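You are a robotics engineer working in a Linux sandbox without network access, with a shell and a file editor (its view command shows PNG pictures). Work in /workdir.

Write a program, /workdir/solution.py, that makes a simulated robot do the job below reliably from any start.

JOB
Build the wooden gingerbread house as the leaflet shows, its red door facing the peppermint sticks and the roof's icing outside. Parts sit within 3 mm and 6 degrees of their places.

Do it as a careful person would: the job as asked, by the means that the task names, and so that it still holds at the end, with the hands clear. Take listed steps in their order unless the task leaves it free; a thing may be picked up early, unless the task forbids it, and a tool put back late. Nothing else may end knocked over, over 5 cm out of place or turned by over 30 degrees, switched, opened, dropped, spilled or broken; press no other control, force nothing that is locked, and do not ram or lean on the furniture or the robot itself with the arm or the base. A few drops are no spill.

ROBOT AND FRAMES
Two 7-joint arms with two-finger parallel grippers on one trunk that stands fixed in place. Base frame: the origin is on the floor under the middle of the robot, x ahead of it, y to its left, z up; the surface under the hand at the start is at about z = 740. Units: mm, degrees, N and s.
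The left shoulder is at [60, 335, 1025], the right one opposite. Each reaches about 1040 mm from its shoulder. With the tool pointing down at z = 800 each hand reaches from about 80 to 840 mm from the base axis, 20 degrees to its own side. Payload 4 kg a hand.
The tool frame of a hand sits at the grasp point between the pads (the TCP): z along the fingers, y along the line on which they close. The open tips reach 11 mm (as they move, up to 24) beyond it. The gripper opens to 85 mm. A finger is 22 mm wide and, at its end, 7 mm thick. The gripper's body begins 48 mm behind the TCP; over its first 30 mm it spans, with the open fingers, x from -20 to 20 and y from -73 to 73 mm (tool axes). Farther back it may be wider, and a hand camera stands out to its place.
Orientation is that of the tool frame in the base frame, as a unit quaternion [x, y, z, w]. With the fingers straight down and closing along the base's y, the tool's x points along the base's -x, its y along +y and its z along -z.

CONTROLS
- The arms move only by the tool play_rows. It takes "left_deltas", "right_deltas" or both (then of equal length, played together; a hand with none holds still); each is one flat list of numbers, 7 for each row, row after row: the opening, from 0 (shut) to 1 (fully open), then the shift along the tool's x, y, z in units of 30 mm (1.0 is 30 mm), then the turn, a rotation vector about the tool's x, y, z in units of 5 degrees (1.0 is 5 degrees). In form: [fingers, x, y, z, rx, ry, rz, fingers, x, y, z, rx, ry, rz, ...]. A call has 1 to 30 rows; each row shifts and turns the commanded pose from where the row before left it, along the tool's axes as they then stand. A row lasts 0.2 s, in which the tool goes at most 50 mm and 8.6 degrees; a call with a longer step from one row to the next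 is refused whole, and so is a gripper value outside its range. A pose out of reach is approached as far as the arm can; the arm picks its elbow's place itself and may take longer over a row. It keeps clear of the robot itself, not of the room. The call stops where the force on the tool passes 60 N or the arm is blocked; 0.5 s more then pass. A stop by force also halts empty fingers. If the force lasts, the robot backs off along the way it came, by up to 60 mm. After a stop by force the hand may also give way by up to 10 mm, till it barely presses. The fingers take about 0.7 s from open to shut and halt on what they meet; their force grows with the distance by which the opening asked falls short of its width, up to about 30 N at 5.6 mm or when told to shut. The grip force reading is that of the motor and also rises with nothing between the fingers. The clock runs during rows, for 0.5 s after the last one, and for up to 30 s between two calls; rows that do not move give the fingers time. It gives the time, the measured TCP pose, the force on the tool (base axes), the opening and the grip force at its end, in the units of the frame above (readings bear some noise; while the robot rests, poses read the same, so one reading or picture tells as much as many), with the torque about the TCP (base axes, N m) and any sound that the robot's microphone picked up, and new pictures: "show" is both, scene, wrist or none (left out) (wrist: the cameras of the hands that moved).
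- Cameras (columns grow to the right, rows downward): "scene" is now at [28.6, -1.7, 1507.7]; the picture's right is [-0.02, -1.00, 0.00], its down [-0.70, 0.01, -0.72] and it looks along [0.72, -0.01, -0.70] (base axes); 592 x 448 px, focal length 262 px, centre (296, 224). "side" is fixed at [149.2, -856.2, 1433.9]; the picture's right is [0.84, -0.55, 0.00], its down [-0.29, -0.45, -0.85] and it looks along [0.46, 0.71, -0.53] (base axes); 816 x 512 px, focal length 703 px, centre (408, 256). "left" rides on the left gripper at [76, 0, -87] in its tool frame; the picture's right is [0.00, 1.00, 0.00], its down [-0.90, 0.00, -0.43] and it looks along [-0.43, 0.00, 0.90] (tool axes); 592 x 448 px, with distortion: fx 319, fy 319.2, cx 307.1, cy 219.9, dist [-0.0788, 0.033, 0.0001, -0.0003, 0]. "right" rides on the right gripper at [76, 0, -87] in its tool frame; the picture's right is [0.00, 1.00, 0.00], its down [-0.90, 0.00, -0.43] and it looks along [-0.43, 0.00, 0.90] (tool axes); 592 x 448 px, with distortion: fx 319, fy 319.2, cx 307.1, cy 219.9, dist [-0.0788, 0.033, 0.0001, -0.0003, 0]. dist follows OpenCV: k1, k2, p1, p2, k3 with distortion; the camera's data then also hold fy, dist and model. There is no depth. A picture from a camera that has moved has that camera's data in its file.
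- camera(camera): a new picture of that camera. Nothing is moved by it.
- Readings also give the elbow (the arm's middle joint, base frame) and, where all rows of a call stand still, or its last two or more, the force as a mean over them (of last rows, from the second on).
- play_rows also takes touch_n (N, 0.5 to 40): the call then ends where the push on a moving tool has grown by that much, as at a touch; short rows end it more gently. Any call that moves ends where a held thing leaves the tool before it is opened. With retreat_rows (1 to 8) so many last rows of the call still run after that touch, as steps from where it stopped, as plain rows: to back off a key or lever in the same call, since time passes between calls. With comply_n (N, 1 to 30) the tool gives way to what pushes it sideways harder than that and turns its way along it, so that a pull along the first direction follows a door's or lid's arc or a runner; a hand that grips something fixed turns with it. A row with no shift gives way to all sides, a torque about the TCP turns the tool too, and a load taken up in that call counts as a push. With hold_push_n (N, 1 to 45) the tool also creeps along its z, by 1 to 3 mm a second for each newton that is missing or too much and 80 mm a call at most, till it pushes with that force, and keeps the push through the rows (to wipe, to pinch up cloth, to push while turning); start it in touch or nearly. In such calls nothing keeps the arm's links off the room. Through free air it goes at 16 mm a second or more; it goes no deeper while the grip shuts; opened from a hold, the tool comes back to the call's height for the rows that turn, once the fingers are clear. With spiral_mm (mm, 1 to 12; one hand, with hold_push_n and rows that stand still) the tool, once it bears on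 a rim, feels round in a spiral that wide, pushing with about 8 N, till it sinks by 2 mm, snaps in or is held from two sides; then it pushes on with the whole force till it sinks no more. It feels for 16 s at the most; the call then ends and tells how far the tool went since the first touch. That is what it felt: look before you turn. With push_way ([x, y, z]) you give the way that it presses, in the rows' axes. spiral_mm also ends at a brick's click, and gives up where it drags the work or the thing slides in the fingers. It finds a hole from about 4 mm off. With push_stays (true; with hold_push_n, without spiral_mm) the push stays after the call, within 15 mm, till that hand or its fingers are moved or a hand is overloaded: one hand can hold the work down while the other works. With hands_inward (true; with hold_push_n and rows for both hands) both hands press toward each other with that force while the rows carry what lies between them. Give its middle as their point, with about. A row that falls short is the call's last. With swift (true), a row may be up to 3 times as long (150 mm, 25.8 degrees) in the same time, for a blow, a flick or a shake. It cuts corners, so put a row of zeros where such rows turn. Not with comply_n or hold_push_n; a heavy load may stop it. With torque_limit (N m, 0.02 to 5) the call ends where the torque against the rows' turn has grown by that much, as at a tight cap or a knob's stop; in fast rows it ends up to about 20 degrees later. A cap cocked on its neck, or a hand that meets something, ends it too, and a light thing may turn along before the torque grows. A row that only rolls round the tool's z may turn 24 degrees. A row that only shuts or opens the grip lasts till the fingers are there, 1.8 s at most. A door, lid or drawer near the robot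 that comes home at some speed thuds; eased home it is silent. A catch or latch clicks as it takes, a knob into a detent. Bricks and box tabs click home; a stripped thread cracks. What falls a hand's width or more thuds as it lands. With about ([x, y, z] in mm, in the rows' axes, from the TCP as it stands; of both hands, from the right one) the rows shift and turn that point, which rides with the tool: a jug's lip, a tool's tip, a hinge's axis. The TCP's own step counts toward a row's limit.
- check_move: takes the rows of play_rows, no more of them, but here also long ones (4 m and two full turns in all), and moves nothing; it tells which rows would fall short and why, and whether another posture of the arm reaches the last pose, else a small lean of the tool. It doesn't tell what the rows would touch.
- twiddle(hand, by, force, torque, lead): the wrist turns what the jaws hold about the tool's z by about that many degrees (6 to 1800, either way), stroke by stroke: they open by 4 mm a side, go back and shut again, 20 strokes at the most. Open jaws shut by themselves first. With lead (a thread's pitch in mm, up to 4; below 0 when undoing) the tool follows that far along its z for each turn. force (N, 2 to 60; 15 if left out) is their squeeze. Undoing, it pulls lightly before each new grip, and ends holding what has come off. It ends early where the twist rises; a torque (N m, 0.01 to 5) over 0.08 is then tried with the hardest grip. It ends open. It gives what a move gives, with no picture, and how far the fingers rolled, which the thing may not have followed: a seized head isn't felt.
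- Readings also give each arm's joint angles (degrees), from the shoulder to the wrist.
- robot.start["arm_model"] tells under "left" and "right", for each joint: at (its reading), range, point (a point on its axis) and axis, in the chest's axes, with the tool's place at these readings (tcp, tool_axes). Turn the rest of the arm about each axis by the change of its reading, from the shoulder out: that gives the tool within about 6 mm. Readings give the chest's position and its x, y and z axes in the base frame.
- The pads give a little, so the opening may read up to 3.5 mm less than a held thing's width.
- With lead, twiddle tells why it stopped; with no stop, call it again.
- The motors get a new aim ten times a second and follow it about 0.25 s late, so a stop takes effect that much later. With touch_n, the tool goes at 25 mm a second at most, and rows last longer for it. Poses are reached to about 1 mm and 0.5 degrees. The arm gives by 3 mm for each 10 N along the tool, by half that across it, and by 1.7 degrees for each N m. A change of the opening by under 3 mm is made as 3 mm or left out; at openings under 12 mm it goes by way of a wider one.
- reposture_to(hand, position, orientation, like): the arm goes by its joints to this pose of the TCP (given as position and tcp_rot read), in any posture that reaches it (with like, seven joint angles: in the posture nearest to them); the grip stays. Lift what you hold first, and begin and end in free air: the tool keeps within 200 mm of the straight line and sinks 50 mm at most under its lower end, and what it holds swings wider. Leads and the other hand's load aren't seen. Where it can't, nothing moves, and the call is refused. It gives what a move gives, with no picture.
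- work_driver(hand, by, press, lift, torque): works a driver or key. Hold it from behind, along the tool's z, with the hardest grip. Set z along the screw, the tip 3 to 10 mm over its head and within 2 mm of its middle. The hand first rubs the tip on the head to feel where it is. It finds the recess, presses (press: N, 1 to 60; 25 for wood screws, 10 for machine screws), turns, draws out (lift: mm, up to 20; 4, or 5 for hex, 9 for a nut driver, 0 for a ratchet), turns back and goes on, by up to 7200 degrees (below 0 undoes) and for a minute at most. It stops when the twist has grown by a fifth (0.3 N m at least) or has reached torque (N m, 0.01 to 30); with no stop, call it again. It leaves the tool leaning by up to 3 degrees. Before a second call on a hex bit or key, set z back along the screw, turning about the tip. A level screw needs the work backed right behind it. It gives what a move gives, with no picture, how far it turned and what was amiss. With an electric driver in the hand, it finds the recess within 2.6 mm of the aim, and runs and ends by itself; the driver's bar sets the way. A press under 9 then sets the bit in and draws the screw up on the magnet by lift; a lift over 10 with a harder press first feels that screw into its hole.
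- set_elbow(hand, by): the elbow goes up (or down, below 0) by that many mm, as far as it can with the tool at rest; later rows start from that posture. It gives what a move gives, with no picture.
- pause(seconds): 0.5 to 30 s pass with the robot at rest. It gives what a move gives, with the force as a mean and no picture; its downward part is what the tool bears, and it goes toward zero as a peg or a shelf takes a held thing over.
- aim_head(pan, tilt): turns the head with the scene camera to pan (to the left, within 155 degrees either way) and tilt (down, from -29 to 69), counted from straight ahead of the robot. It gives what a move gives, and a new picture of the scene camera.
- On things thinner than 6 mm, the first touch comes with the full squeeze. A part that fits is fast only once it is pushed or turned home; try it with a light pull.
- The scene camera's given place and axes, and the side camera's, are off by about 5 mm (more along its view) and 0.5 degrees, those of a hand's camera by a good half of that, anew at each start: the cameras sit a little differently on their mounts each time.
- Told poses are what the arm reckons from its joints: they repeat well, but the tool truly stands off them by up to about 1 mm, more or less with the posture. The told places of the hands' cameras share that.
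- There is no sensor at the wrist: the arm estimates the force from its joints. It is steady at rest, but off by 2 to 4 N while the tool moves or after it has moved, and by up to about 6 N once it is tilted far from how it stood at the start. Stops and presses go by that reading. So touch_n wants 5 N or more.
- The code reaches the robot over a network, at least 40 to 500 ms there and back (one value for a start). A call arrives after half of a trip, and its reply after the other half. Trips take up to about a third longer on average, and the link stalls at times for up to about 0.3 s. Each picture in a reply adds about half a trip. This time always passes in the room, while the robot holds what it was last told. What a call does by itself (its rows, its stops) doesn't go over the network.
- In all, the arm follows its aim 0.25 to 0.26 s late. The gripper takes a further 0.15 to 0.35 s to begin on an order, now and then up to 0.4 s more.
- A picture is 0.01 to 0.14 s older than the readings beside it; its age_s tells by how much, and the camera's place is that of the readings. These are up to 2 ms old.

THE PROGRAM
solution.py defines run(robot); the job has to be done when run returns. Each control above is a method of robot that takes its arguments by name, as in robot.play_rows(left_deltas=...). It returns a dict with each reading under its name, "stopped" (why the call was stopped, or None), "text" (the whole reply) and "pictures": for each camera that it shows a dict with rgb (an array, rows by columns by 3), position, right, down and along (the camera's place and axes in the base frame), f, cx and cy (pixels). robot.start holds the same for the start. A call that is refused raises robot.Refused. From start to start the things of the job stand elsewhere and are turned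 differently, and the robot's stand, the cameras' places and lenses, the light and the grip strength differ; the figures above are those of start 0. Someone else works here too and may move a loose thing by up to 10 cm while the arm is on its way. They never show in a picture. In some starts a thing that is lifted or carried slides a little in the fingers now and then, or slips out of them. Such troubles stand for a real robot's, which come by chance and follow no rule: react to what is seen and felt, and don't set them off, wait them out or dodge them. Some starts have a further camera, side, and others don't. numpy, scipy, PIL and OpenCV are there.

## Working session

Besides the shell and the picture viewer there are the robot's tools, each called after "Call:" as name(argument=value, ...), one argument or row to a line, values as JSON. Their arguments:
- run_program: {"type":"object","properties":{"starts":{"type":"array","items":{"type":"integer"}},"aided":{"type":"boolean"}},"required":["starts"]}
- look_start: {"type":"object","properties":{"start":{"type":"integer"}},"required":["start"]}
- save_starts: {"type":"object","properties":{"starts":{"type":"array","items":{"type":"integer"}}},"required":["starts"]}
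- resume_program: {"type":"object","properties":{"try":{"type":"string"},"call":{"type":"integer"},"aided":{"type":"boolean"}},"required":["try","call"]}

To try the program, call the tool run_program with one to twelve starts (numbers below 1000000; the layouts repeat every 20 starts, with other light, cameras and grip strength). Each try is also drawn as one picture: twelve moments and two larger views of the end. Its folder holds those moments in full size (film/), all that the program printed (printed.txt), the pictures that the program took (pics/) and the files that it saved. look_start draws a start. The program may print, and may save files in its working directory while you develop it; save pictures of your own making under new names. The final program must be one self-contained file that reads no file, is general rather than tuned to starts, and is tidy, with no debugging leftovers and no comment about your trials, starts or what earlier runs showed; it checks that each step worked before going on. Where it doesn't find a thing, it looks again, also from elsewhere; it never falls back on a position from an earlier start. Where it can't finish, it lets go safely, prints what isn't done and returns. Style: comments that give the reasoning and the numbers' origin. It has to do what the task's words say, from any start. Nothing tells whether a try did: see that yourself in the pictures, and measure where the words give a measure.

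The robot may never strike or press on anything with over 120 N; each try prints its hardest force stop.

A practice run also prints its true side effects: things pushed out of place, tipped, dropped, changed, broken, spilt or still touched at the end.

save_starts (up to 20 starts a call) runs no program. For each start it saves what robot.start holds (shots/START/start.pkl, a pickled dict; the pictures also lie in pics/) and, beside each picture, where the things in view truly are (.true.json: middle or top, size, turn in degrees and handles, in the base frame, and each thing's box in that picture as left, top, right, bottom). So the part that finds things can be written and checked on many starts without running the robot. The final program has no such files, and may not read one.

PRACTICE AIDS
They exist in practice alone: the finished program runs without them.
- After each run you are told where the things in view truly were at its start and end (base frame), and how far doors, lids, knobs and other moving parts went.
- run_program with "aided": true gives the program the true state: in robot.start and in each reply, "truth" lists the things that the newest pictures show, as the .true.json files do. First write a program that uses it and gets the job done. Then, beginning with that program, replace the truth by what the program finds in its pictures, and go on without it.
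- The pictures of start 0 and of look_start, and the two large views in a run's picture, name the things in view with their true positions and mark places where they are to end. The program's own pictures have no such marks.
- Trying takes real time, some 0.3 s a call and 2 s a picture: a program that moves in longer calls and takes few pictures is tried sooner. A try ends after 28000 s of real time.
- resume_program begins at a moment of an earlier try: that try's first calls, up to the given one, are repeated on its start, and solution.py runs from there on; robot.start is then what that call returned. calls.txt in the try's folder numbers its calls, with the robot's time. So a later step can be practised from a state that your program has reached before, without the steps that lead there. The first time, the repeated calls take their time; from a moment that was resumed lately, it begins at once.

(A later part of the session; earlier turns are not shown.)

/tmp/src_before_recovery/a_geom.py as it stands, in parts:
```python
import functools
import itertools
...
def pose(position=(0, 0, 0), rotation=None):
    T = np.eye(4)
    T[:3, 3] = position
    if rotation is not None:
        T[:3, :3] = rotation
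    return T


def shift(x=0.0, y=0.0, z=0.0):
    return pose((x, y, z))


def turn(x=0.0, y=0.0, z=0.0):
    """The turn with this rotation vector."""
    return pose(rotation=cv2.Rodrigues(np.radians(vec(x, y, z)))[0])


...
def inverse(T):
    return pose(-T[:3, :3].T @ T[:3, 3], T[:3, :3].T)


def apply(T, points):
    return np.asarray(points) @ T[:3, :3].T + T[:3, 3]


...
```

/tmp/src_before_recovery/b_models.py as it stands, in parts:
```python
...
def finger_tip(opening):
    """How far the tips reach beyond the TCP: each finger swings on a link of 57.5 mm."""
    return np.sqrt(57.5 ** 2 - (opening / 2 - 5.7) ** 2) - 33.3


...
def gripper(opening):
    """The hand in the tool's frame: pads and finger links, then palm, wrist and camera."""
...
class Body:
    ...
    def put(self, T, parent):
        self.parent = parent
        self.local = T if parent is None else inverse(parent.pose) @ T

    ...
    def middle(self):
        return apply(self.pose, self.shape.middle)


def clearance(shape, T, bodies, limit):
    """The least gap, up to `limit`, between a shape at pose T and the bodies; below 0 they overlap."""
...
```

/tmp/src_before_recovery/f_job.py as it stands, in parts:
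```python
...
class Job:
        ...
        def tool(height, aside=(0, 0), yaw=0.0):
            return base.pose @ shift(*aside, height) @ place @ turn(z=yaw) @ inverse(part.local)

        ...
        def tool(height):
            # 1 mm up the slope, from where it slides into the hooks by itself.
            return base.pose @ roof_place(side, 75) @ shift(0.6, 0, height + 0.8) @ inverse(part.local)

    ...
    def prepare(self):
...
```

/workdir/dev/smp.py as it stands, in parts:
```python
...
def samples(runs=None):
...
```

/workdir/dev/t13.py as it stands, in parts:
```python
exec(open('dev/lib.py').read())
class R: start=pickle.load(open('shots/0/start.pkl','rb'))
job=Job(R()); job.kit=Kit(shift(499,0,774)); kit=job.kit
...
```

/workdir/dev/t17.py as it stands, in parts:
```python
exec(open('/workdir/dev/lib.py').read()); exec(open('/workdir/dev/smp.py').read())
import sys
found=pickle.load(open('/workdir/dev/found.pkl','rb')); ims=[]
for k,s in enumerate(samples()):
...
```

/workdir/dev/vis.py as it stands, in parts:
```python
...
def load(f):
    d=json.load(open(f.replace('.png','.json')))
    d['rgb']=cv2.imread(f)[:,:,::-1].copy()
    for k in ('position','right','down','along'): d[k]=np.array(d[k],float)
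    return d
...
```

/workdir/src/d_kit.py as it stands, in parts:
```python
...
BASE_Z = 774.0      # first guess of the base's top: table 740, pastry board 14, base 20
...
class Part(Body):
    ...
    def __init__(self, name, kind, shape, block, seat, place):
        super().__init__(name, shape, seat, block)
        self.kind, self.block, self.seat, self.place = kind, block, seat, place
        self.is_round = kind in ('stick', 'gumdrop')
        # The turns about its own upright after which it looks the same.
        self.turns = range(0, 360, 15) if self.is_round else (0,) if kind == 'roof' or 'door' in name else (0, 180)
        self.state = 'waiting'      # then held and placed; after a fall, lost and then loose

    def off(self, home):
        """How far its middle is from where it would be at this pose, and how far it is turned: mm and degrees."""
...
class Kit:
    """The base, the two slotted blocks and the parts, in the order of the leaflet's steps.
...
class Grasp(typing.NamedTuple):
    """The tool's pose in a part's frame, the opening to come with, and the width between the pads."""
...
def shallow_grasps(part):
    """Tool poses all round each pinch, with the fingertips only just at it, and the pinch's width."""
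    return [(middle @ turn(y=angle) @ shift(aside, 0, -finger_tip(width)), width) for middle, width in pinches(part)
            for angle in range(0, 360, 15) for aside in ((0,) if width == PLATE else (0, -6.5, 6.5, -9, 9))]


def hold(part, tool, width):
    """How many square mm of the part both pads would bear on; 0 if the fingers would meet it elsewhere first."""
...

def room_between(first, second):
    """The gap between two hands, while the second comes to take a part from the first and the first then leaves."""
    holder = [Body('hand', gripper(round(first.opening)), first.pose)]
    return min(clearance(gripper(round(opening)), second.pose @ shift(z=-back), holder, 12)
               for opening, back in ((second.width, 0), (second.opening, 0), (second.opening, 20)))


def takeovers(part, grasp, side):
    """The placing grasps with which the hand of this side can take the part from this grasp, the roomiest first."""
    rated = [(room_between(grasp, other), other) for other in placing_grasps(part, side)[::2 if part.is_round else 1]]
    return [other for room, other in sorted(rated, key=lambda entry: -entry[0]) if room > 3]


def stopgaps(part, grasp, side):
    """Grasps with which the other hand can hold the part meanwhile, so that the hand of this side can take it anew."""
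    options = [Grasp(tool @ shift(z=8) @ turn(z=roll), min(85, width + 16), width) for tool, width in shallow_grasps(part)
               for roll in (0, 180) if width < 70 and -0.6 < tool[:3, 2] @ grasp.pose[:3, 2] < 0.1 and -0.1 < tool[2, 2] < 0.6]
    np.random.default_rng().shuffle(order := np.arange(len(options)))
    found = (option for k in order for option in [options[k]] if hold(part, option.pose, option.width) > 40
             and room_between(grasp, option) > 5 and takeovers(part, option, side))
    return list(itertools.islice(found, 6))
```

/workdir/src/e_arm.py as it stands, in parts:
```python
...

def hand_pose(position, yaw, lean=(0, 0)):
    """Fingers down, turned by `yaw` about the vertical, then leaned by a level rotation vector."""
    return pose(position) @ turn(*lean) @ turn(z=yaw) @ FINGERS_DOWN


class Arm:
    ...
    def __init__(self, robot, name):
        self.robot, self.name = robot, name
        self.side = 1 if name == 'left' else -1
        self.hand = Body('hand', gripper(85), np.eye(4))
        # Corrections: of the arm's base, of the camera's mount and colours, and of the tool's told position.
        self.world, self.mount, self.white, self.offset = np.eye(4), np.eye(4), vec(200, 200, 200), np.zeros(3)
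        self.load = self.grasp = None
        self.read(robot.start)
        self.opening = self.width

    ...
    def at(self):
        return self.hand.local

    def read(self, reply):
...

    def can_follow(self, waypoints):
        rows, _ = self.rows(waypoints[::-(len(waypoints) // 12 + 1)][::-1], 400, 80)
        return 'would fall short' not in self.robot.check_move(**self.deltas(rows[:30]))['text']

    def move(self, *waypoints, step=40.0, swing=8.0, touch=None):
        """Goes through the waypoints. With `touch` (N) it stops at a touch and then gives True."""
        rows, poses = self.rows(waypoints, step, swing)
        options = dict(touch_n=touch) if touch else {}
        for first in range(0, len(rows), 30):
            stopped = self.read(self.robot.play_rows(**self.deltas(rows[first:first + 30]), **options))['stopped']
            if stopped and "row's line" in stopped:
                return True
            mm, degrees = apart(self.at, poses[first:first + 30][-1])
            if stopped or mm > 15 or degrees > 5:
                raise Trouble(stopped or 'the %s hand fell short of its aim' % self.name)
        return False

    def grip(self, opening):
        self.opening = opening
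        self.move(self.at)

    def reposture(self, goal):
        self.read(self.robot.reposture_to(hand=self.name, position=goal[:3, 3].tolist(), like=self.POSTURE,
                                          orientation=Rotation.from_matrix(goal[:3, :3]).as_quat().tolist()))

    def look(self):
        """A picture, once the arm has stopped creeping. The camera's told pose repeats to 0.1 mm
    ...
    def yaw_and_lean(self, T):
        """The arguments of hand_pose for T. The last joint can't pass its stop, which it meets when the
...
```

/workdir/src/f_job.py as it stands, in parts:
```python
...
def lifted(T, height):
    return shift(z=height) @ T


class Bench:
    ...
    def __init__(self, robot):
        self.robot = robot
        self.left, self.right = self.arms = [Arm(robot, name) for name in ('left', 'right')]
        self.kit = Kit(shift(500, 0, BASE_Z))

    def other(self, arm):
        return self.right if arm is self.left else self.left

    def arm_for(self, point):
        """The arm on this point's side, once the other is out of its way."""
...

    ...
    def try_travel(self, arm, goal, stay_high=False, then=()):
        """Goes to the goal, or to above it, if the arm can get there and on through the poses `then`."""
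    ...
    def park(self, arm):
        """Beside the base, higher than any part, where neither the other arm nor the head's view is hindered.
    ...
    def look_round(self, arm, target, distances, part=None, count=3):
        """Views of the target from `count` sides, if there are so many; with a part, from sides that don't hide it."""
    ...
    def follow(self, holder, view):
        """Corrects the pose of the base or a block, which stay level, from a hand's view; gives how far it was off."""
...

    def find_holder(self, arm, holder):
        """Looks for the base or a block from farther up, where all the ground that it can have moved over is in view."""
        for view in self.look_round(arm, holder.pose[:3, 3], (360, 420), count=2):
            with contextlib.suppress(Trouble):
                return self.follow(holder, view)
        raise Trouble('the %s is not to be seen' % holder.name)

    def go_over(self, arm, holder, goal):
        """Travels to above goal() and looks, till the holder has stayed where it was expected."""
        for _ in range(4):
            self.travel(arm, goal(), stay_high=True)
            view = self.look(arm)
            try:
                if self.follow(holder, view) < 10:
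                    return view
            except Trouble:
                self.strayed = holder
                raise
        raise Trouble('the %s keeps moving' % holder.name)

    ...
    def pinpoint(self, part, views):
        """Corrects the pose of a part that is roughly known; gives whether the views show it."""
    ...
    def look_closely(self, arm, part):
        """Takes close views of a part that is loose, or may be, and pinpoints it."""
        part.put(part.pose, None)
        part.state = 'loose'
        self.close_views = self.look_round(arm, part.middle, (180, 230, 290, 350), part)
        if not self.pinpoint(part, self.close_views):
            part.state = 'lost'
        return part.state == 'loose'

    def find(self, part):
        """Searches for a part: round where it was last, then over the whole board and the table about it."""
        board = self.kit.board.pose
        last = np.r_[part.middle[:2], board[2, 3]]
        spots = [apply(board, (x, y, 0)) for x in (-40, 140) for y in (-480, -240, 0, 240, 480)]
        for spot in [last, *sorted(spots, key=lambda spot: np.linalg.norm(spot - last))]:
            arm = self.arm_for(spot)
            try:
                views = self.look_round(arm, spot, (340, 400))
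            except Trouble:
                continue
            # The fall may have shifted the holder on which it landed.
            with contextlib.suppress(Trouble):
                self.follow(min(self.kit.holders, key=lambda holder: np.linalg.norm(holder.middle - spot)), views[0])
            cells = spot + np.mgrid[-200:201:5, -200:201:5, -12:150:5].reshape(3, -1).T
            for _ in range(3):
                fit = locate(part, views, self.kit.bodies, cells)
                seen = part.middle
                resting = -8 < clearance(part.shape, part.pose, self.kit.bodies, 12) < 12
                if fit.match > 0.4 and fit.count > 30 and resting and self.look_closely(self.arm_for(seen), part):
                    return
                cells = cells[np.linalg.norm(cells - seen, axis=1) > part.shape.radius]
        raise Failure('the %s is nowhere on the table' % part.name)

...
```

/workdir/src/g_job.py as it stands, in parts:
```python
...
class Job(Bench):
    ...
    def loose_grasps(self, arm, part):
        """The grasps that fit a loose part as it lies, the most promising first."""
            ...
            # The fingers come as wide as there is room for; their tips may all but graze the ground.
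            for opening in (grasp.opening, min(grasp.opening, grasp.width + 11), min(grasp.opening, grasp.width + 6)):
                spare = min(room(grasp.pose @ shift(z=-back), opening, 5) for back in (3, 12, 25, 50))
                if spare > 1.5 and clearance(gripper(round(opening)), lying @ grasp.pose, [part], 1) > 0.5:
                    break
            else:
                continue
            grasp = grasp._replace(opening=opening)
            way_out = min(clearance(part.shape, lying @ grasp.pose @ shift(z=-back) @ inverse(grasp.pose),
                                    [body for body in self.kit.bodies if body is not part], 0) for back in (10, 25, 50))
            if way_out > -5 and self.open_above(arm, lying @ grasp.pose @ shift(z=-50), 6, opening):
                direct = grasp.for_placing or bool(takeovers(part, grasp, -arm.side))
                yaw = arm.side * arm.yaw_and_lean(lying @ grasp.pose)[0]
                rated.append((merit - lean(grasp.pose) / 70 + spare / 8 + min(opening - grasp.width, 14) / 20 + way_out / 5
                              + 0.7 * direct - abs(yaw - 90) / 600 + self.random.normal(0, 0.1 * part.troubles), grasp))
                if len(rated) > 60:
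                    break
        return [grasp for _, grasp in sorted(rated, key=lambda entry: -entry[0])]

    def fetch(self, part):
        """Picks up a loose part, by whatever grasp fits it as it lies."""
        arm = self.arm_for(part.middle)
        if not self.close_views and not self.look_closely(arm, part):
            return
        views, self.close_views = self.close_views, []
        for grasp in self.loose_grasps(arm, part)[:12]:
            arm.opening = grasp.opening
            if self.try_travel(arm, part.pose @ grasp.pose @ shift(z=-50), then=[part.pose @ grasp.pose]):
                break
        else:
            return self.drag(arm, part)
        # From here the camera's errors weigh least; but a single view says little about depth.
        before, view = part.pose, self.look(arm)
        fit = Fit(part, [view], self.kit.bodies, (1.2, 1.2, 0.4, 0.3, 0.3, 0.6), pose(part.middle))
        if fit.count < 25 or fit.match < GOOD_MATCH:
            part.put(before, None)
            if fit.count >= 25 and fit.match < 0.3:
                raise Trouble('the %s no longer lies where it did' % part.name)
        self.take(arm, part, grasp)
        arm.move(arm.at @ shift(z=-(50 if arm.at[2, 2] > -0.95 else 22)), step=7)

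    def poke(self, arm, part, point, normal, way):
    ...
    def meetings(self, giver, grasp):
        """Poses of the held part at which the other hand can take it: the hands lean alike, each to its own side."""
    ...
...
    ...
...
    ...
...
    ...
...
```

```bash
        depth = 27 if part.kind == 'chimney' else TAB

        def tool(height, aside=(0, 0), yaw=0.0):
            return base.pose @ shift(*aside, height) @ place @ turn(z=yaw) @ inverse(part.local)

        # A wall has only 1 mm to spare on each side between the gables, so it comes down askew;
        # the ornaments come down a little away from the roof's overhang and the gables' hooks.
        askew = 30 * arm.side * (part.kind == 'wall')
        away = 12 * unit(place[:2, 3] - (HOUSE_X, 0)) * (part.kind in ('stick', 'tree', 'gumdrop'))
        self.go_over(arm, base, lambda: tool(depth + ROOM, away, askew))
        arm.move(tool(arm.at[2, 3] - tool(0)[2, 3], away, askew), tool(depth + ROOM, away, askew), step=20)
        arm.move(tool(depth + ROOM), swing=5)
        slid = self.look_at_load(arm)

        def feel(aside):
            """Lowers the part till it touches; gives how far above home it is if it never slid."""
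            start = min(arm.at[2, 3] - tool(0)[2, 3], depth + 10)
            if not arm.move(tool(start + 1, aside), tool(depth + 4, aside), step=4, touch=8):
                arm.move(tool(depth + 2, aside), tool(-4 - max(slid, 0), aside), step=3, touch=8)
            return arm.at[2, 3] - tool(0)[2, 3] + slid

        # Chamfers lead it in from 1.2 mm off, so the tries lie 1.8 mm apart. If it has slid down the
        # fingers, home feels like the rim; then the touches on the true rim tell the two apart.
        tries = [(0, 0), (0, 0), *circle(0, 0, 1.8, 6), *circle(0, 0, 3.4, 10), (0, 0)]
        touches = []
        while tries:
            aside = tries.pop(0)
            height = feel(aside)
            touches.append((height, aside))
            rim = max(touch[0] for touch in touches)
            if height < max(3.5, rim - 7.5):
                break
            deepest, there = min(touches, key=lambda touch: touch[0])
            if len(touches) == 1 and height < depth - 3:
                tries.insert(0, 4 * unit(place[:2, 0] * np.sign(place[:2, 0] @ (away + 0.1))))
            elif deepest < rim - 7.5 and len(touches) < 30:
                tries.insert(0, there)
            arm.move(lifted(arm.at, depth + 4), step=7)
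        else:
            # Its hold was misjudged; passing it from hand to hand measures that anew.
            arm.grasp = arm.grasp._replace(for_placing=False)
            arm.move(tool(depth + ROOM), tool(depth + ROOM, away, askew), step=7, swing=5)
            raise Trouble('the %s does not go into its hole' % part.name)
        self.let_go(arm, place, arm.grasp.opening)
        arm.move(arm.at @ shift(z=-50), step=15)

    def lay_roof(self, arm, part):
        """Stands a panel in the hooks and lowers it on one finger, since the other would be trapped under it."""
        base, side = self.kit.base, np.sign(part.place[1, 3])

        def tool(height):
            # 1 mm up the slope, from where it slides into the hooks by itself.
            return base.pose @ roof_place(side, 75) @ shift(0.6, 0, height + 0.8) @ inverse(part.local)

        self.go_over(arm, base, lambda: tool(30))
        arm.move(tool(30), step=20)
        slid = self.look_at_load(arm)
        if not arm.move(tool(20), tool(10), step=4, touch=6):
            arm.move(tool(6), tool(-6 - max(slid, 0)), step=2, touch=5)
        # The hooks' tips are 6 mm above their corners.
        if arm.at[2, 3] - tool(0)[2, 3] > 4:
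            arm.grasp = arm.grasp._replace(for_placing=part.troubles % 3 < 2)
            arm.move(tool(30), step=7)
            raise Trouble('the %s does not go down into the hooks' % part.name)
        standing = base.pose @ roof_place(side, 75)
        grip = inverse(standing) @ arm.at
        self.let_go(arm, part.place, 24)
        # The upper edge rests on the inner pad, ever nearer its tip. The second panel falls the last
        # 7 degrees, as the finger would otherwise press on the first.
        arc = [(68, 21), (60, 13), (53, 9), (47, 6), (42, 6), (40, 6)]
        if sum(other.kind == 'roof' for other in self.kit.on(base)) > 1:
            arc = arc[:4]
        waypoints = []
        for slope, overlap in arc:
            edge = apply(inverse(roof_place(side, 75)) @ roof_place(side, slope), (PLATE / 2, 0, ROOF_LENGTH - TAB))
            waypoints.append(standing @ pose((edge[0] - 12, grip[1, 3], edge[2] + finger_tip(24) - overlap), grip[:3, :3]))
        arm.move(*waypoints, step=4)
        arm.move(arm.at @ shift(z=-11), step=3)
        arm.move(lifted(arm.at, 50), step=15)

    def straighten(self, part):
        """A gable has 6 degrees of play in its slot and stays leaning once it is past 4; a finger pushes it back."""
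        home = self.kit.base.pose @ part.place
        normal = home[:3, 0] * np.sign(home[:3, 0] @ part.pose[:3, 2])
        arm = self.arm_for(part.middle + (0, 50 * (-1) ** part.troubles, 0))
        for y, z in ((0, 100), (48 * arm.side, 45), (0, 60)):
            upright = apply(home, (0, y, z)) + normal * PLATE / 2
            leaning = normal * (normal @ (apply(part.pose, (0, y, z)) - apply(home, (0, y, z))) + 1)
            if self.poke(arm, part, upright + leaning, normal, -leaning):
                part.parent, part.local, part.state = self.kit.base, part.place, 'placed'
                return self.verify(arm, part, [self.look(arm)])
        raise Trouble('no finger gets at the leaning %s' % part.name)

    # ------------------------------------------------------------ the whole

    def prepare(self, attempt):
        """Finds the kit and calibrates the hands' cameras on it; later attempts look with the head turned."""
        pan = (0, 20, -20)[attempt % 3]
        self.find_kit((self.robot.aim_head(pan=pan, tilt=52) if attempt else self.robot.start)['pictures']['scene'])
        for arm in self.arms:
            self.park(arm)
        self.calibrate(self.right)
        self.park(self.right)
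        self.calibrate(self.left, self.kit.base.pose)

    def inspect(self):
        """Looks the house over from three sides; what isn't in its place afterwards counts as loose or lost."""
        base = self.kit.base
        arm = self.left if self.left.at[1, 3] - base.middle[1] < base.middle[1] - self.right.at[1, 3] else self.right
        self.park(self.other(arm))
        views = self.look_round(arm, apply(base.pose, (0, 0, 40)), (260, 320, 380))
        self.follow(base, views[0])
        return all(self.verify(arm, part, views) for part in self.kit.on(base))

    def advance(self, part):
        """Takes the part one step toward its place."""
        if part.state == 'waiting':
            self.pick(part)
        elif part.state == 'lost':
            self.find(part)
        elif part.state == 'loose':
            mm, degrees = part.off(self.kit.base.pose @ part.place)
            if part.kind == 'gable' and mm < 8 and degrees < 8:
                self.close_views = []
                self.straighten(part)
            else:
                self.fetch(part)
        else:
            arm = self.left if self.left.load is part else self.right
            if not arm.grasp.for_placing:
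                return self.hand_over(arm)
            self.park(self.other(arm))
            (self.lay_roof if part.kind == 'roof' else self.insert)(arm, part)
            if not self.verify(arm, part, [self.look(arm)]):
                raise Trouble('the %s does not sit in its place' % part.name)

    def build(self):
        """Works through the leaflet's steps. Before the roof and the chimney cover anything, and at the end, all is inspected."""
        inspected = None
        while True:
            left = [part for part in self.kit.parts if part.state != 'placed']
            part = next((arm.load for arm in self.arms if arm.load), left[0] if left else None)
            due = part is None or part.state == 'waiting' and part.name in ('right roof panel', 'chimney')
            try:
                if self.strayed:
                    holder, self.strayed = self.strayed, None
                    self.look_for(holder)
                elif due and inspected != len(left):
                    inspected = len(left) if self.inspect() else None
                elif part:
                    self.advance(part)
                else:
                    return
            except (Trouble, self.robot.Refused) as trouble:
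                print('%s; trying again' % trouble)
                culprit = part or self.kit.parts[-1]
                culprit.troubles += 1
                if culprit.troubles > 12:
                    raise Failure('the %s could not be placed' % culprit.name)
EOF
```

```text
(no output)
```

```bash
cd /workdir; python - <<'EOF'
def sub(f,a,b):
    s=open(f).read(); assert s.count(a)==1,(f,a,s.count(a)); open(f,'w').write(s.replace(a,b))
def cut(f,a,b,new=''):
    s=open(f).read(); i=s.index(a); j=s.index(b,i) if b else len(s); open(f,'w').write(s[:i]+new+s[j:])
sub('src/a_geom.py','import functools','import contextlib\nimport functools')
sub('src/d_kit.py',"""after a fall, lost and then loose
""","""after a fall, lost and then loose
        self.troubles = 0
""")
cut('src/d_kit.py',"    options = [Grasp(tool @ shift(z=8)",None,'''    options = [Grasp(tool @ shift(z=8) @ turn(z=roll), min(85, width + 16), width) for tool, width in shallow_grasps(part)
               for roll in (0, 180) if width < 70 and -0.6 < tool[:3, 2] @ grasp.pose[:3, 2] < 0.1 and -0.1 < tool[2, 2] < 0.6]
    rated = sorted(((hold(part, option.pose, option.width), option) for option in options), key=lambda entry: -entry[0])
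    found = (option for area, option in rated if area > 30 and room_between(grasp, option) > 5 and takeovers(part, option, side))
    return list(itertools.islice(found, 4))


''')
sub('src/e_arm.py','''def hand_pose(''','''class Failure(Exception):
    """The job can't be finished."""


def hand_pose(''')
sub('src/e_arm.py',"""        self.load = self.grasp = None
""","""        self.load = self.grasp = None
        self.is_wound_up = True     # its joints may be far from POSTURE
""")
sub('src/e_arm.py',"""    def can_follow(self, waypoints):
        rows, _ = self.rows(waypoints[::-(len(waypoints) // 12 + 1)][::-1], 400, 80)
""","""    def can_follow(self, waypoints, then=()):
        rows, _ = self.rows([*waypoints[::-(len(waypoints) // 12 + 1)][::-1], *then], 400, 80)
""")
sub('src/e_arm.py',"""            if stopped and "row's line" in stopped:""","""            self.is_wound_up |= self.joints[1] < 12
            if stopped and "row's line" in stopped:""")
sub('src/e_arm.py',"""as_quat().tolist()))
""","""as_quat().tolist()))
        self.is_wound_up = False
""")
f='src/f_job.py'
sub(f,"""        self.kit = Kit(shift(500, 0, BASE_Z))
""","""        self.kit = Kit(shift(500, 0, BASE_Z))
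        self.close_views = {}       # of a loose part, as long as nothing has touched it
        self.random = np.random.default_rng(0)
""")
cut(f,"    def find_holder(","    def go_over(")
sub(f,"""                if self.follow(holder, view) < 10:
                    return view
            except Trouble:
                self.strayed = holder
                raise
""","""                if self.follow(holder, view) < 10:
                    return view
            except Trouble:     # from higher up, all the ground over which it can have moved is in view
                arm.move(lifted(arm.at, max(0, holder.pose[2, 3] + 320 - arm.at[2, 3])))
                self.follow(holder, self.look(arm))
""")
sub(f,"""        self.close_views = self.look_round(arm, part.middle, (180, 230, 290, 350), part)
        if not self.pinpoint(part, self.close_views):
            part.state = 'lost'
        return part.state == 'loose'
""","""        part.is_pinpointed = self.pinpoint(part, self.look_round(arm, part.middle, (180, 230, 290, 350), part))
        if not part.is_pinpointed:
            part.state = 'lost'
        return part.is_pinpointed
""")
sub(f,"""        self.close_views = {}       # of a loose part, as long as nothing has touched it
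""","")
sub('src/d_kit.py',"""        self.troubles = 0
""","""        self.is_pinpointed = False  # while loose: seen closely, and not touched since
        self.troubles = 0
""")
sub(f,"resting = -8 <","resting = -13 <")
f='src/g_job.py'
sub(f,"""        if not self.close_views and not self.look_closely(arm, part):
            return
        views, self.close_views = self.close_views, []
""","""        part.is_pinpointed = False
""")
sub(f,"""        arm.move(arm.at @ shift(z=-(50 if arm.at[2, 2] > -0.95 else 22)), step=7)
""","""        arm.move(pose(way_out(part, grasp)) @ arm.at, step=7)
""")
sub(f,"""            way_out = min(clearance(part.shape, lying @ grasp.pose @ shift(z=-back) @ inverse(grasp.pose),
                                    [body for body in self.kit.bodies if body is not part], 0) for back in (10, 25, 50))
            if way_out > -5 and""","""            snag = min(clearance(part.shape, pose(share * way_out(part, grasp)) @ lying,
                                 [body for body in self.kit.bodies if body is not part], 0) for share in (0.4, 0.7, 1))
            if snag > -5 and""")
sub(f,"+ way_out / 5","+ snag / 5")
sub('src/d_kit.py','''def room_between(''','''def way_out(part, grasp):
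    """The first move with a part that was loose: back the way the hand came, or out of a hole that it stands in."""
    way = part.pose[:3, 2] if grasp.for_placing else -(part.pose @ grasp.pose)[:3, 2]
    return way * (22 if way[2] > 0.95 else 50)


def room_between(''')
sub(f,"""            mm, degrees = part.off(self.kit.base.pose @ part.place)
            if part.kind == 'gable' and mm < 8 and degrees < 8:
                self.close_views = []
                self.straighten(part)
""","""            mm, degrees = part.off(self.kit.base.pose @ part.place)
            if not part.is_pinpointed:
                self.look_closely(self.arm_for(part.middle), part)
            elif part.kind == 'gable' and mm < 8 and degrees < 8:
                self.straighten(part)
""")
sub(f,"""        home = self.kit.base.pose @ part.place
        normal =""","""        home, part.is_pinpointed = self.kit.base.pose @ part.place, False
        normal =""")
cut(f,"    def build(self):",None,'''    def build(self):
        """Works through the leaflet's steps. All is inspected before the roof goes on, before the chimney, and at the end."""
        for attempt in range(6):
            try:
                self.prepare(attempt)
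                break
            except (Trouble, self.robot.Refused) as trouble:
                print('%s; looking again' % trouble)
        else:
            raise Failure('the kit was not found')
        inspected = None
        for _ in range(150):
            to_do = [part for part in self.kit.parts if part.state != 'placed']
            part = next((arm.load for arm in self.arms if arm.load), to_do[0] if to_do else None)
            due = part is None or part.state == 'waiting' and part.name in ('right roof panel', 'chimney')
            try:
                if due and inspected != len(to_do):
                    inspected = len(to_do) if self.inspect() else None
                elif part:
                    self.advance(part)
                else:
                    return
            except (Trouble, self.robot.Refused) as trouble:
                print('%s; trying again' % trouble)
                part = part or self.kit.parts[-1]
                part.troubles += 1
                if part.troubles > 12:
                    raise Failure('the %s gave trouble too often' % part.name) from trouble
        raise Failure('the parts do not stay in their places')

    def set_down(self, arm):
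        """Lowers what the hand holds onto its block and lets go there."""
        part = arm.load
        way = apply(part.block.pose, part.seat[:3, 3]) - part.middle
        self.try_travel(arm, pose(way) @ arm.at, stay_high=True)
        lowest = apply(part.pose, part.shape.corners)[:, 2].min()
        arm.move(lifted(arm.at, self.kit.table.pose[2, 3] - lowest), step=5, touch=6)
        arm.load, part.state = None, 'loose'
        part.put(part.pose, None)
        arm.grip(arm.grasp.opening)
        arm.move(arm.at @ shift(z=-50), step=15)

    def clear_hands(self):
        for arm in sorted(self.arms, key=lambda arm: bool(arm.load)):
            with contextlib.suppress(Trouble, self.robot.Refused):
                if arm.load:
                    self.set_down(arm)
                self.park(arm)


def run(robot):
    job = Job(robot)
    try:
        job.build()
        print('The house is built.')
    except Failure as failure:
        print('Not finished: %s. Not in place: %s.' % (failure, ', '.join(p.name for p in job.kit.parts if p.state != 'placed') or 'unsure'))
    job.clear_hands()
''')
EOF
cat > dev/t18.py <<'EOF'
exec(open('/workdir/dev/lib.py').read()); exec(open('/workdir/dev/smp.py').read())
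import sys
found=pickle.load(open('/workdir/dev/found.pkl','rb')); ims=[]
class R: start=pickle.load(open('shots/0/start.pkl','rb'))
for k,s in enumerate(samples()):
    if sys.argv[1:] and str(k) not in sys.argv[1:]: continue
    p=s['part']; kit=s['kit']
    if (s['run'],p.name) not in found or k==26: continue
    p.put(found[s['run'],p.name],None); p.state='loose'
    job=Job(R()); job.kit=kit
    for a in job.arms: a.hand.local=kit.board.pose @ hand_pose((20, a.side * 310, 260), a.side * 90)
    arm=job.left if p.middle[1]>kit.board.pose[1,3] else job.right
    t=time.time(); G=job.loose_grasps(arm,p); t=time.time()-t
    out='%d %s %.1fs n=%d'%(k,p.name,t,len(G))
    if G:
        g=G[0]; T=p.pose@g.pose; y,l=arm.yaw_and_lean(T)
        out+=' w %.0f/%.0f tip %s yaw %.0f lean %.0f area %d'%(g.width,g.opening,apply(g.pose,(0,0,finger_tip(g.width))).round(),y,np.linalg.norm(l),hold(p,g.pose,g.width))
        if g.for_placing: out+=' PLACING'
        else:
            arm.hand.local=T; arm.hand.shape=gripper(round(g.width)); p.put(p.pose,arm.hand); p.state='held'; arm.load=p; arm.grasp=g
            t=time.time(); H=takeovers(p,g,-arm.side); out+=' direct %d'%len(H)
            if not H: H=stopgaps(p,g,arm.side); out+=' stopgaps %d'%len(H)
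            if H:
                M=next(job.meetings(arm,H[0])); out+=' room %.0f meet %s'%(room_between(g,H[0]),(apply(M,p.shape.middle)-kit.base.pose[:3,3]).round())
                for a,gg in ((arm,g),(job.other(arm),H[0])):
                    y,l=a.yaw_and_lean(M@gg.pose); out+=' %s %.0f%s'%(a.name[0],y,l.round())
            out+=' %.1fs'%(time.time()-t)
    print(out)
EOF
python dev/t18.py
```

```text
0 door gable 0.5s n=12 w 60/78 tip [ -5.   0. -13.] yaw 1 lean 2 area 54 direct 1 room 12 meet [-49.  -0. 110.] l 90[-45.  -0.] r 0[45. -0.] 0.0s
1 left wall 2.2s n=61 w 66/84 tip [  9. -34.  33.] yaw 54 lean 6 area 90 direct 2 room 5 meet [-49.  -0.  91.] l 1[-45.   2.] r -196[45.  2.] 0.0s
2 left roof panel 3.1s n=61 w 6/26 tip [-0. 22. 42.] yaw -186 lean 50 area 660 PLACING
3 chimney 2.0s n=61 w 64/82 tip [ 0. -5. 20.] yaw -179 lean 7 area 168 direct 2 room 4 meet [-49. 130.  91.] r -1[45.  2.] l 271[-45.   2.] 0.0s
4 left tree 0.9s n=47 w 6/24 tip [-0. -8. 24.] yaw 88 lean 2 area 606 direct 0 stopgaps 4 room 11 meet [-49. 130.  71.] l 179[-45.  -2.] r -44[45. -2.] 0.1s
5 yellow gumdrop 3.8s n=61 w 22/40 tip [-8.  0.  9.] yaw -124 lean 8 area 99 direct 2 room 7 meet [-49. 130.  71.] r -102[52. -0.] l 4[-52.  -0.] 0.0s
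6 window gable 0.9s n=6 w 6/24 tip [  0.   0. 103.] yaw 94 lean 29 area 249 direct 0 stopgaps 4 room 12 meet [-50.  -3. 110.] l 90[-53.   0.] r -270[52. -0.] 0.2s
7 window gable 0.4s n=12 w 60/78 tip [ -3.   0. -12.] yaw 0 lean 1 area 51 direct 2 room 12 meet [ -45. -126.   91.] l 270[-53.   0.] r -0[52.  0.] 0.0s
8 right wall 1.4s n=37 w 44/62 tip [  3.   0. -12.] yaw 131 lean 4 area 51 direct 2 room 12 meet [ 45. 134. 110.] l 90[-52.  -0.] r -180[53.  0.] 0.0s
9 right roof panel 2.4s n=61 w 83/85 tip [ 5. 24. 30.] yaw -35 lean 0 area 111 direct 1 room 7 meet [  45. -126.  111.] r -1[45.  2.] l 181[-45.   2.] 0.0s
10 chimney 0.2s n=0
11 left stick 4.2s n=61 w 12/30 tip [ 2. -2.  4.] yaw -89 lean 11 area 120 direct 12 room 9 meet [ 45.   4. 111.] r -266[46. -0.] l 104[-46.  -0.] 0.1s
12 red gumdrop 2.8s n=46 w 22/40 tip [-8.  1. 16.] yaw -21 lean 2 area 57 direct 1 room 3 meet [ 45. 134.  71.] r -102[44. -0.] l 9[-44.  -0.] 0.1s
13 chimney 2.0s n=61 w 30/50 tip [ 0.  0. 27.] yaw -91 lean 1 area 561 PLACING
14 right stick 5.0s n=61 w 60/78 tip [-1. -3. 18.] yaw -94 lean 0 area 84 direct 0 stopgaps 4 room 7 meet [ -52. -136.  130.] r -285[45.  0.] l 0[-45.   0.] 0.7s
15 right tree 0.5s n=6 w 16/34 tip [  2.   0. -12.] yaw 78 lean 1 area 45 direct 2 room 12 meet [-52. 124. 150.] l 270[-45.   0.] r -180[45.  0.] 0.1s
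16 yellow gumdrop 4.1s n=61 w 21/36 tip [-0. -1.  6.] yaw -53 lean 11 area 66 PLACING
17 green gumdrop 3.7s n=61 w 22/40 tip [ 0. -8.  7.] yaw -94 lean 3 area 96 direct 2 room 7 meet [ -52. -136.  130.] r -258[45. -0.] l 178[-45.  -0.] 0.1s
18 chimney 1.9s n=24 w 64/82 tip [  0. -12.  20.] yaw -87 lean 2 area 189 direct 2 room 3 meet [ -46. -135.  151.] r -1[45.  2.] l 271[-45.   2.] 0.1s
20 right tree 0.5s n=4 w 16/34 tip [ -2.   0. -12.] yaw 137 lean 22 area 45 direct 2 room 12 meet [-46. 125. 131.] l 90[-45.  -0.] r 0[45.  0.] 0.1s
21 yellow gumdrop 3.7s n=61 w 22/40 tip [-8.  1.  7.] yaw -83 lean 2 area 93 direct 1 room 4 meet [ -46. -135.  131.] r -102[44. -0.] l 10[-44.  -0.] 0.1s
22 green gumdrop 3.2s n=61 w 21/36 tip [ 0. -1.  6.] yaw -87 lean 11 area 75 PLACING
23 chimney 1.1s n=30 w 64/82 tip [-2.  6. 20.] yaw -86 lean 3 area 117 direct 0 stopgaps 0 0.6s
24 right stick 2.4s n=10 w 12/18 tip [ 0. -5. 18.] yaw -40 lean 0 area 99 direct 0 stopgaps 0 2.0s
25 right tree 0.6s n=27 w 6/24 tip [ -0. -12.  14.] yaw 83 lean 3 area 618 direct 2 room 7 meet [-53. 142. 111.] l 270[-45.  -0.] r -90[45.  0.] 0.0s
27 green gumdrop 3.2s n=61 w 21/36 tip [-1. -1.  6.] yaw -83 lean 10 area 66 PLACING
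28 chimney 1.3s n=61 w 64/82 tip [  0. -12.  20.] yaw -157 lean 1 area 189 direct 2 room 3 meet [ -59. -116.  130.] r -1[45.  2.] l 271[-45.   2.] 0.1s
31 yellow gumdrop 4.5s n=61 w 21/36 tip [ 1. -1.  6.] yaw -58 lean 14 area 66 PLACING
32 green gumdrop 3.8s n=61 w 21/36 tip [1. 0. 6.] yaw -98 lean 12 area 66 PLACING
```

```bash
cd /workdir && ls -la . src dev && wc -l src/*.py && cat dev/mk.sh
```

```text
.:
total 104
drwxr-xr-x 10 agent agent  4096 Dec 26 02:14 .
drwxr-xr-x 22 root  root   4096 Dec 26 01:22 ..
drwxr-xr-x  2 agent agent  4096 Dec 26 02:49 __pycache__
drwxr-xr-x  2 agent agent  4096 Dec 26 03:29 dev
drwxr-xr-x  2 agent agent  4096 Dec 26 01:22 pics
drwxr-xr-x 27 agent agent  4096 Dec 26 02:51 runs
drwxr-xr-x 22 agent agent  4096 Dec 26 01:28 shots
-rw-r--r--  1 agent agent 63484 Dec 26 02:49 solution.py
drwxr-xr-x  2 agent agent  4096 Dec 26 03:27 src
drwxr-xr-x  3 agent agent  4096 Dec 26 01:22 start0
drwxr-xr-x  2 agent agent  4096 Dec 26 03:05 v

dev:
total 208
drwxr-xr-x  2 agent agent 4096 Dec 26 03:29 .
drwxr-xr-x 10 agent agent 4096 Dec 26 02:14 ..
-rw-r--r--  1 agent agent 2759 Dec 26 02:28 P.json
-rw-r--r--  1 agent agent 3874 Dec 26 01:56 base.py
-rw-r--r--  1 agent agent 1335 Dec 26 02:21 cal.py
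-rw-r--r--  1 agent agent 2202 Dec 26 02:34 dbg.py
-rw-r--r--  1 agent agent  831 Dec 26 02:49 drop.py
-rw-r--r--  1 agent agent  617 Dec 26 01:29 e1.py
-rw-r--r--  1 agent agent 1567 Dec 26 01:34 e2.py
-rw-r--r--  1 agent agent 1707 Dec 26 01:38 e3.py
-rw-r--r--  1 agent agent 1782 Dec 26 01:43 e4.py
-rw-r--r--  1 agent agent 6232 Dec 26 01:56 e5.py
-rw-r--r--  1 agent agent 2397 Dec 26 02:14 e6.py
-rw-r--r--  1 agent agent 1213 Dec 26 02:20 e7.py
-rw-r--r--  1 agent agent 5357 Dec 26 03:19 found.pkl
-rwxr-xr-x  1 agent agent  245 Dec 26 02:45 lg.sh
-rw-r--r--  1 agent agent 3478 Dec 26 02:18 lib.py
-rw-r--r--  1 agent agent  788 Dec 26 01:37 logm.py
-rwxr-xr-x  1 agent agent  190 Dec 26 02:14 mk.sh
-rw-r--r--  1 agent agent  592 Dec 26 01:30 mont.py
-rw-r--r--  1 agent agent 1508 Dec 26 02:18 mounts.pkl
-rw-r--r--  1 agent agent 7926 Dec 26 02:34 old_e_arm.py
-rw-r--r--  1 agent agent  304 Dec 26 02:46 pv.py
-rw-r--r--  1 agent agent 1119 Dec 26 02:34 r1.py
-rw-r--r--  1 agent agent 1591 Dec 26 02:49 r2.py
-rw-r--r--  1 agent agent  907 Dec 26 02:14 rec.py
-rw-r--r--  1 agent agent 4371 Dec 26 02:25 shapes.py
-rw-r--r--  1 agent agent 1324 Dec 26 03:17 smp.py
-rw-r--r--  1 agent agent  728 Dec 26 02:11 t1.py
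-rw-r--r--  1 agent agent 3485 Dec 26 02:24 t10.py
-rw-r--r--  1 agent agent 1099 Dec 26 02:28 t11.py
-rw-r--r--  1 agent agent  603 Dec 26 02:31 t12.py
-rw-r--r--  1 agent agent 1578 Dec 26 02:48 t13.py
-rw-r--r--  1 agent agent 1058 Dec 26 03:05 t14.py
-rw-r--r--  1 agent agent 1218 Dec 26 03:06 t15.py
-rw-r--r--  1 agent agent 1151 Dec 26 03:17 t16.py
-rw-r--r--  1 agent agent  860 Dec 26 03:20 t17.py
-rw-r--r--  1 agent agent 1725 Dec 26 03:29 t18.py
-rw-r--r--  1 agent agent  884 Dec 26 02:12 t2.py
-rw-r--r--  1 agent agent 1839 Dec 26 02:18 t3.py
-rw-r--r--  1 agent agent  446 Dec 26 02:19 t4.py
-rw-r--r--  1 agent agent 1235 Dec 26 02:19 t5.py
-rw-r--r--  1 agent agent  450 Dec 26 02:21 t6.py
-rw-r--r--  1 agent agent  185 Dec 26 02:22 t7.py
-rw-r--r--  1 agent agent 1733 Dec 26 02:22 t8.py
-rw-r--r--  1 agent agent 1032 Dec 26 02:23 t9.py
-rw-r--r--  1 agent agent  581 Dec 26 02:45 tr.py
-rw-r--r--  1 agent agent 1587 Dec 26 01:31 vis.py

src:
total 108
drwxr-xr-x  2 agent agent  4096 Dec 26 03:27 .
drwxr-xr-x 10 agent agent  4096 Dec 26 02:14 ..
-rw-r--r--  1 agent agent  1489 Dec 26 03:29 a_geom.py
-rw-r--r--  1 agent agent 15268 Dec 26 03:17 b_models.py
-rw-r--r--  1 agent agent 20083 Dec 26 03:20 c_vision.py
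-rw-r--r--  1 agent agent 10169 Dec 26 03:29 d_kit.py
-rw-r--r--  1 agent agent  7363 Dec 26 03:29 e_arm.py
-rw-r--r--  1 agent agent 14618 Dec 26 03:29 f_job.py
-rw-r--r--  1 agent agent 24517 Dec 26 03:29 g_job.py
   66 src/a_geom.py
  327 src/b_models.py
  349 src/c_vision.py
  168 src/d_kit.py
  149 src/e_arm.py
  275 src/f_job.py
  442 src/g_job.py
 1776 total
#!/bin/bash
# usage: mk.sh file...  -> solution.py from the library and these files
cd /workdir; cat src/[a-y]_*.py "$@" > solution.py; python -m py_compile solution.py && wc -l solution.py
```

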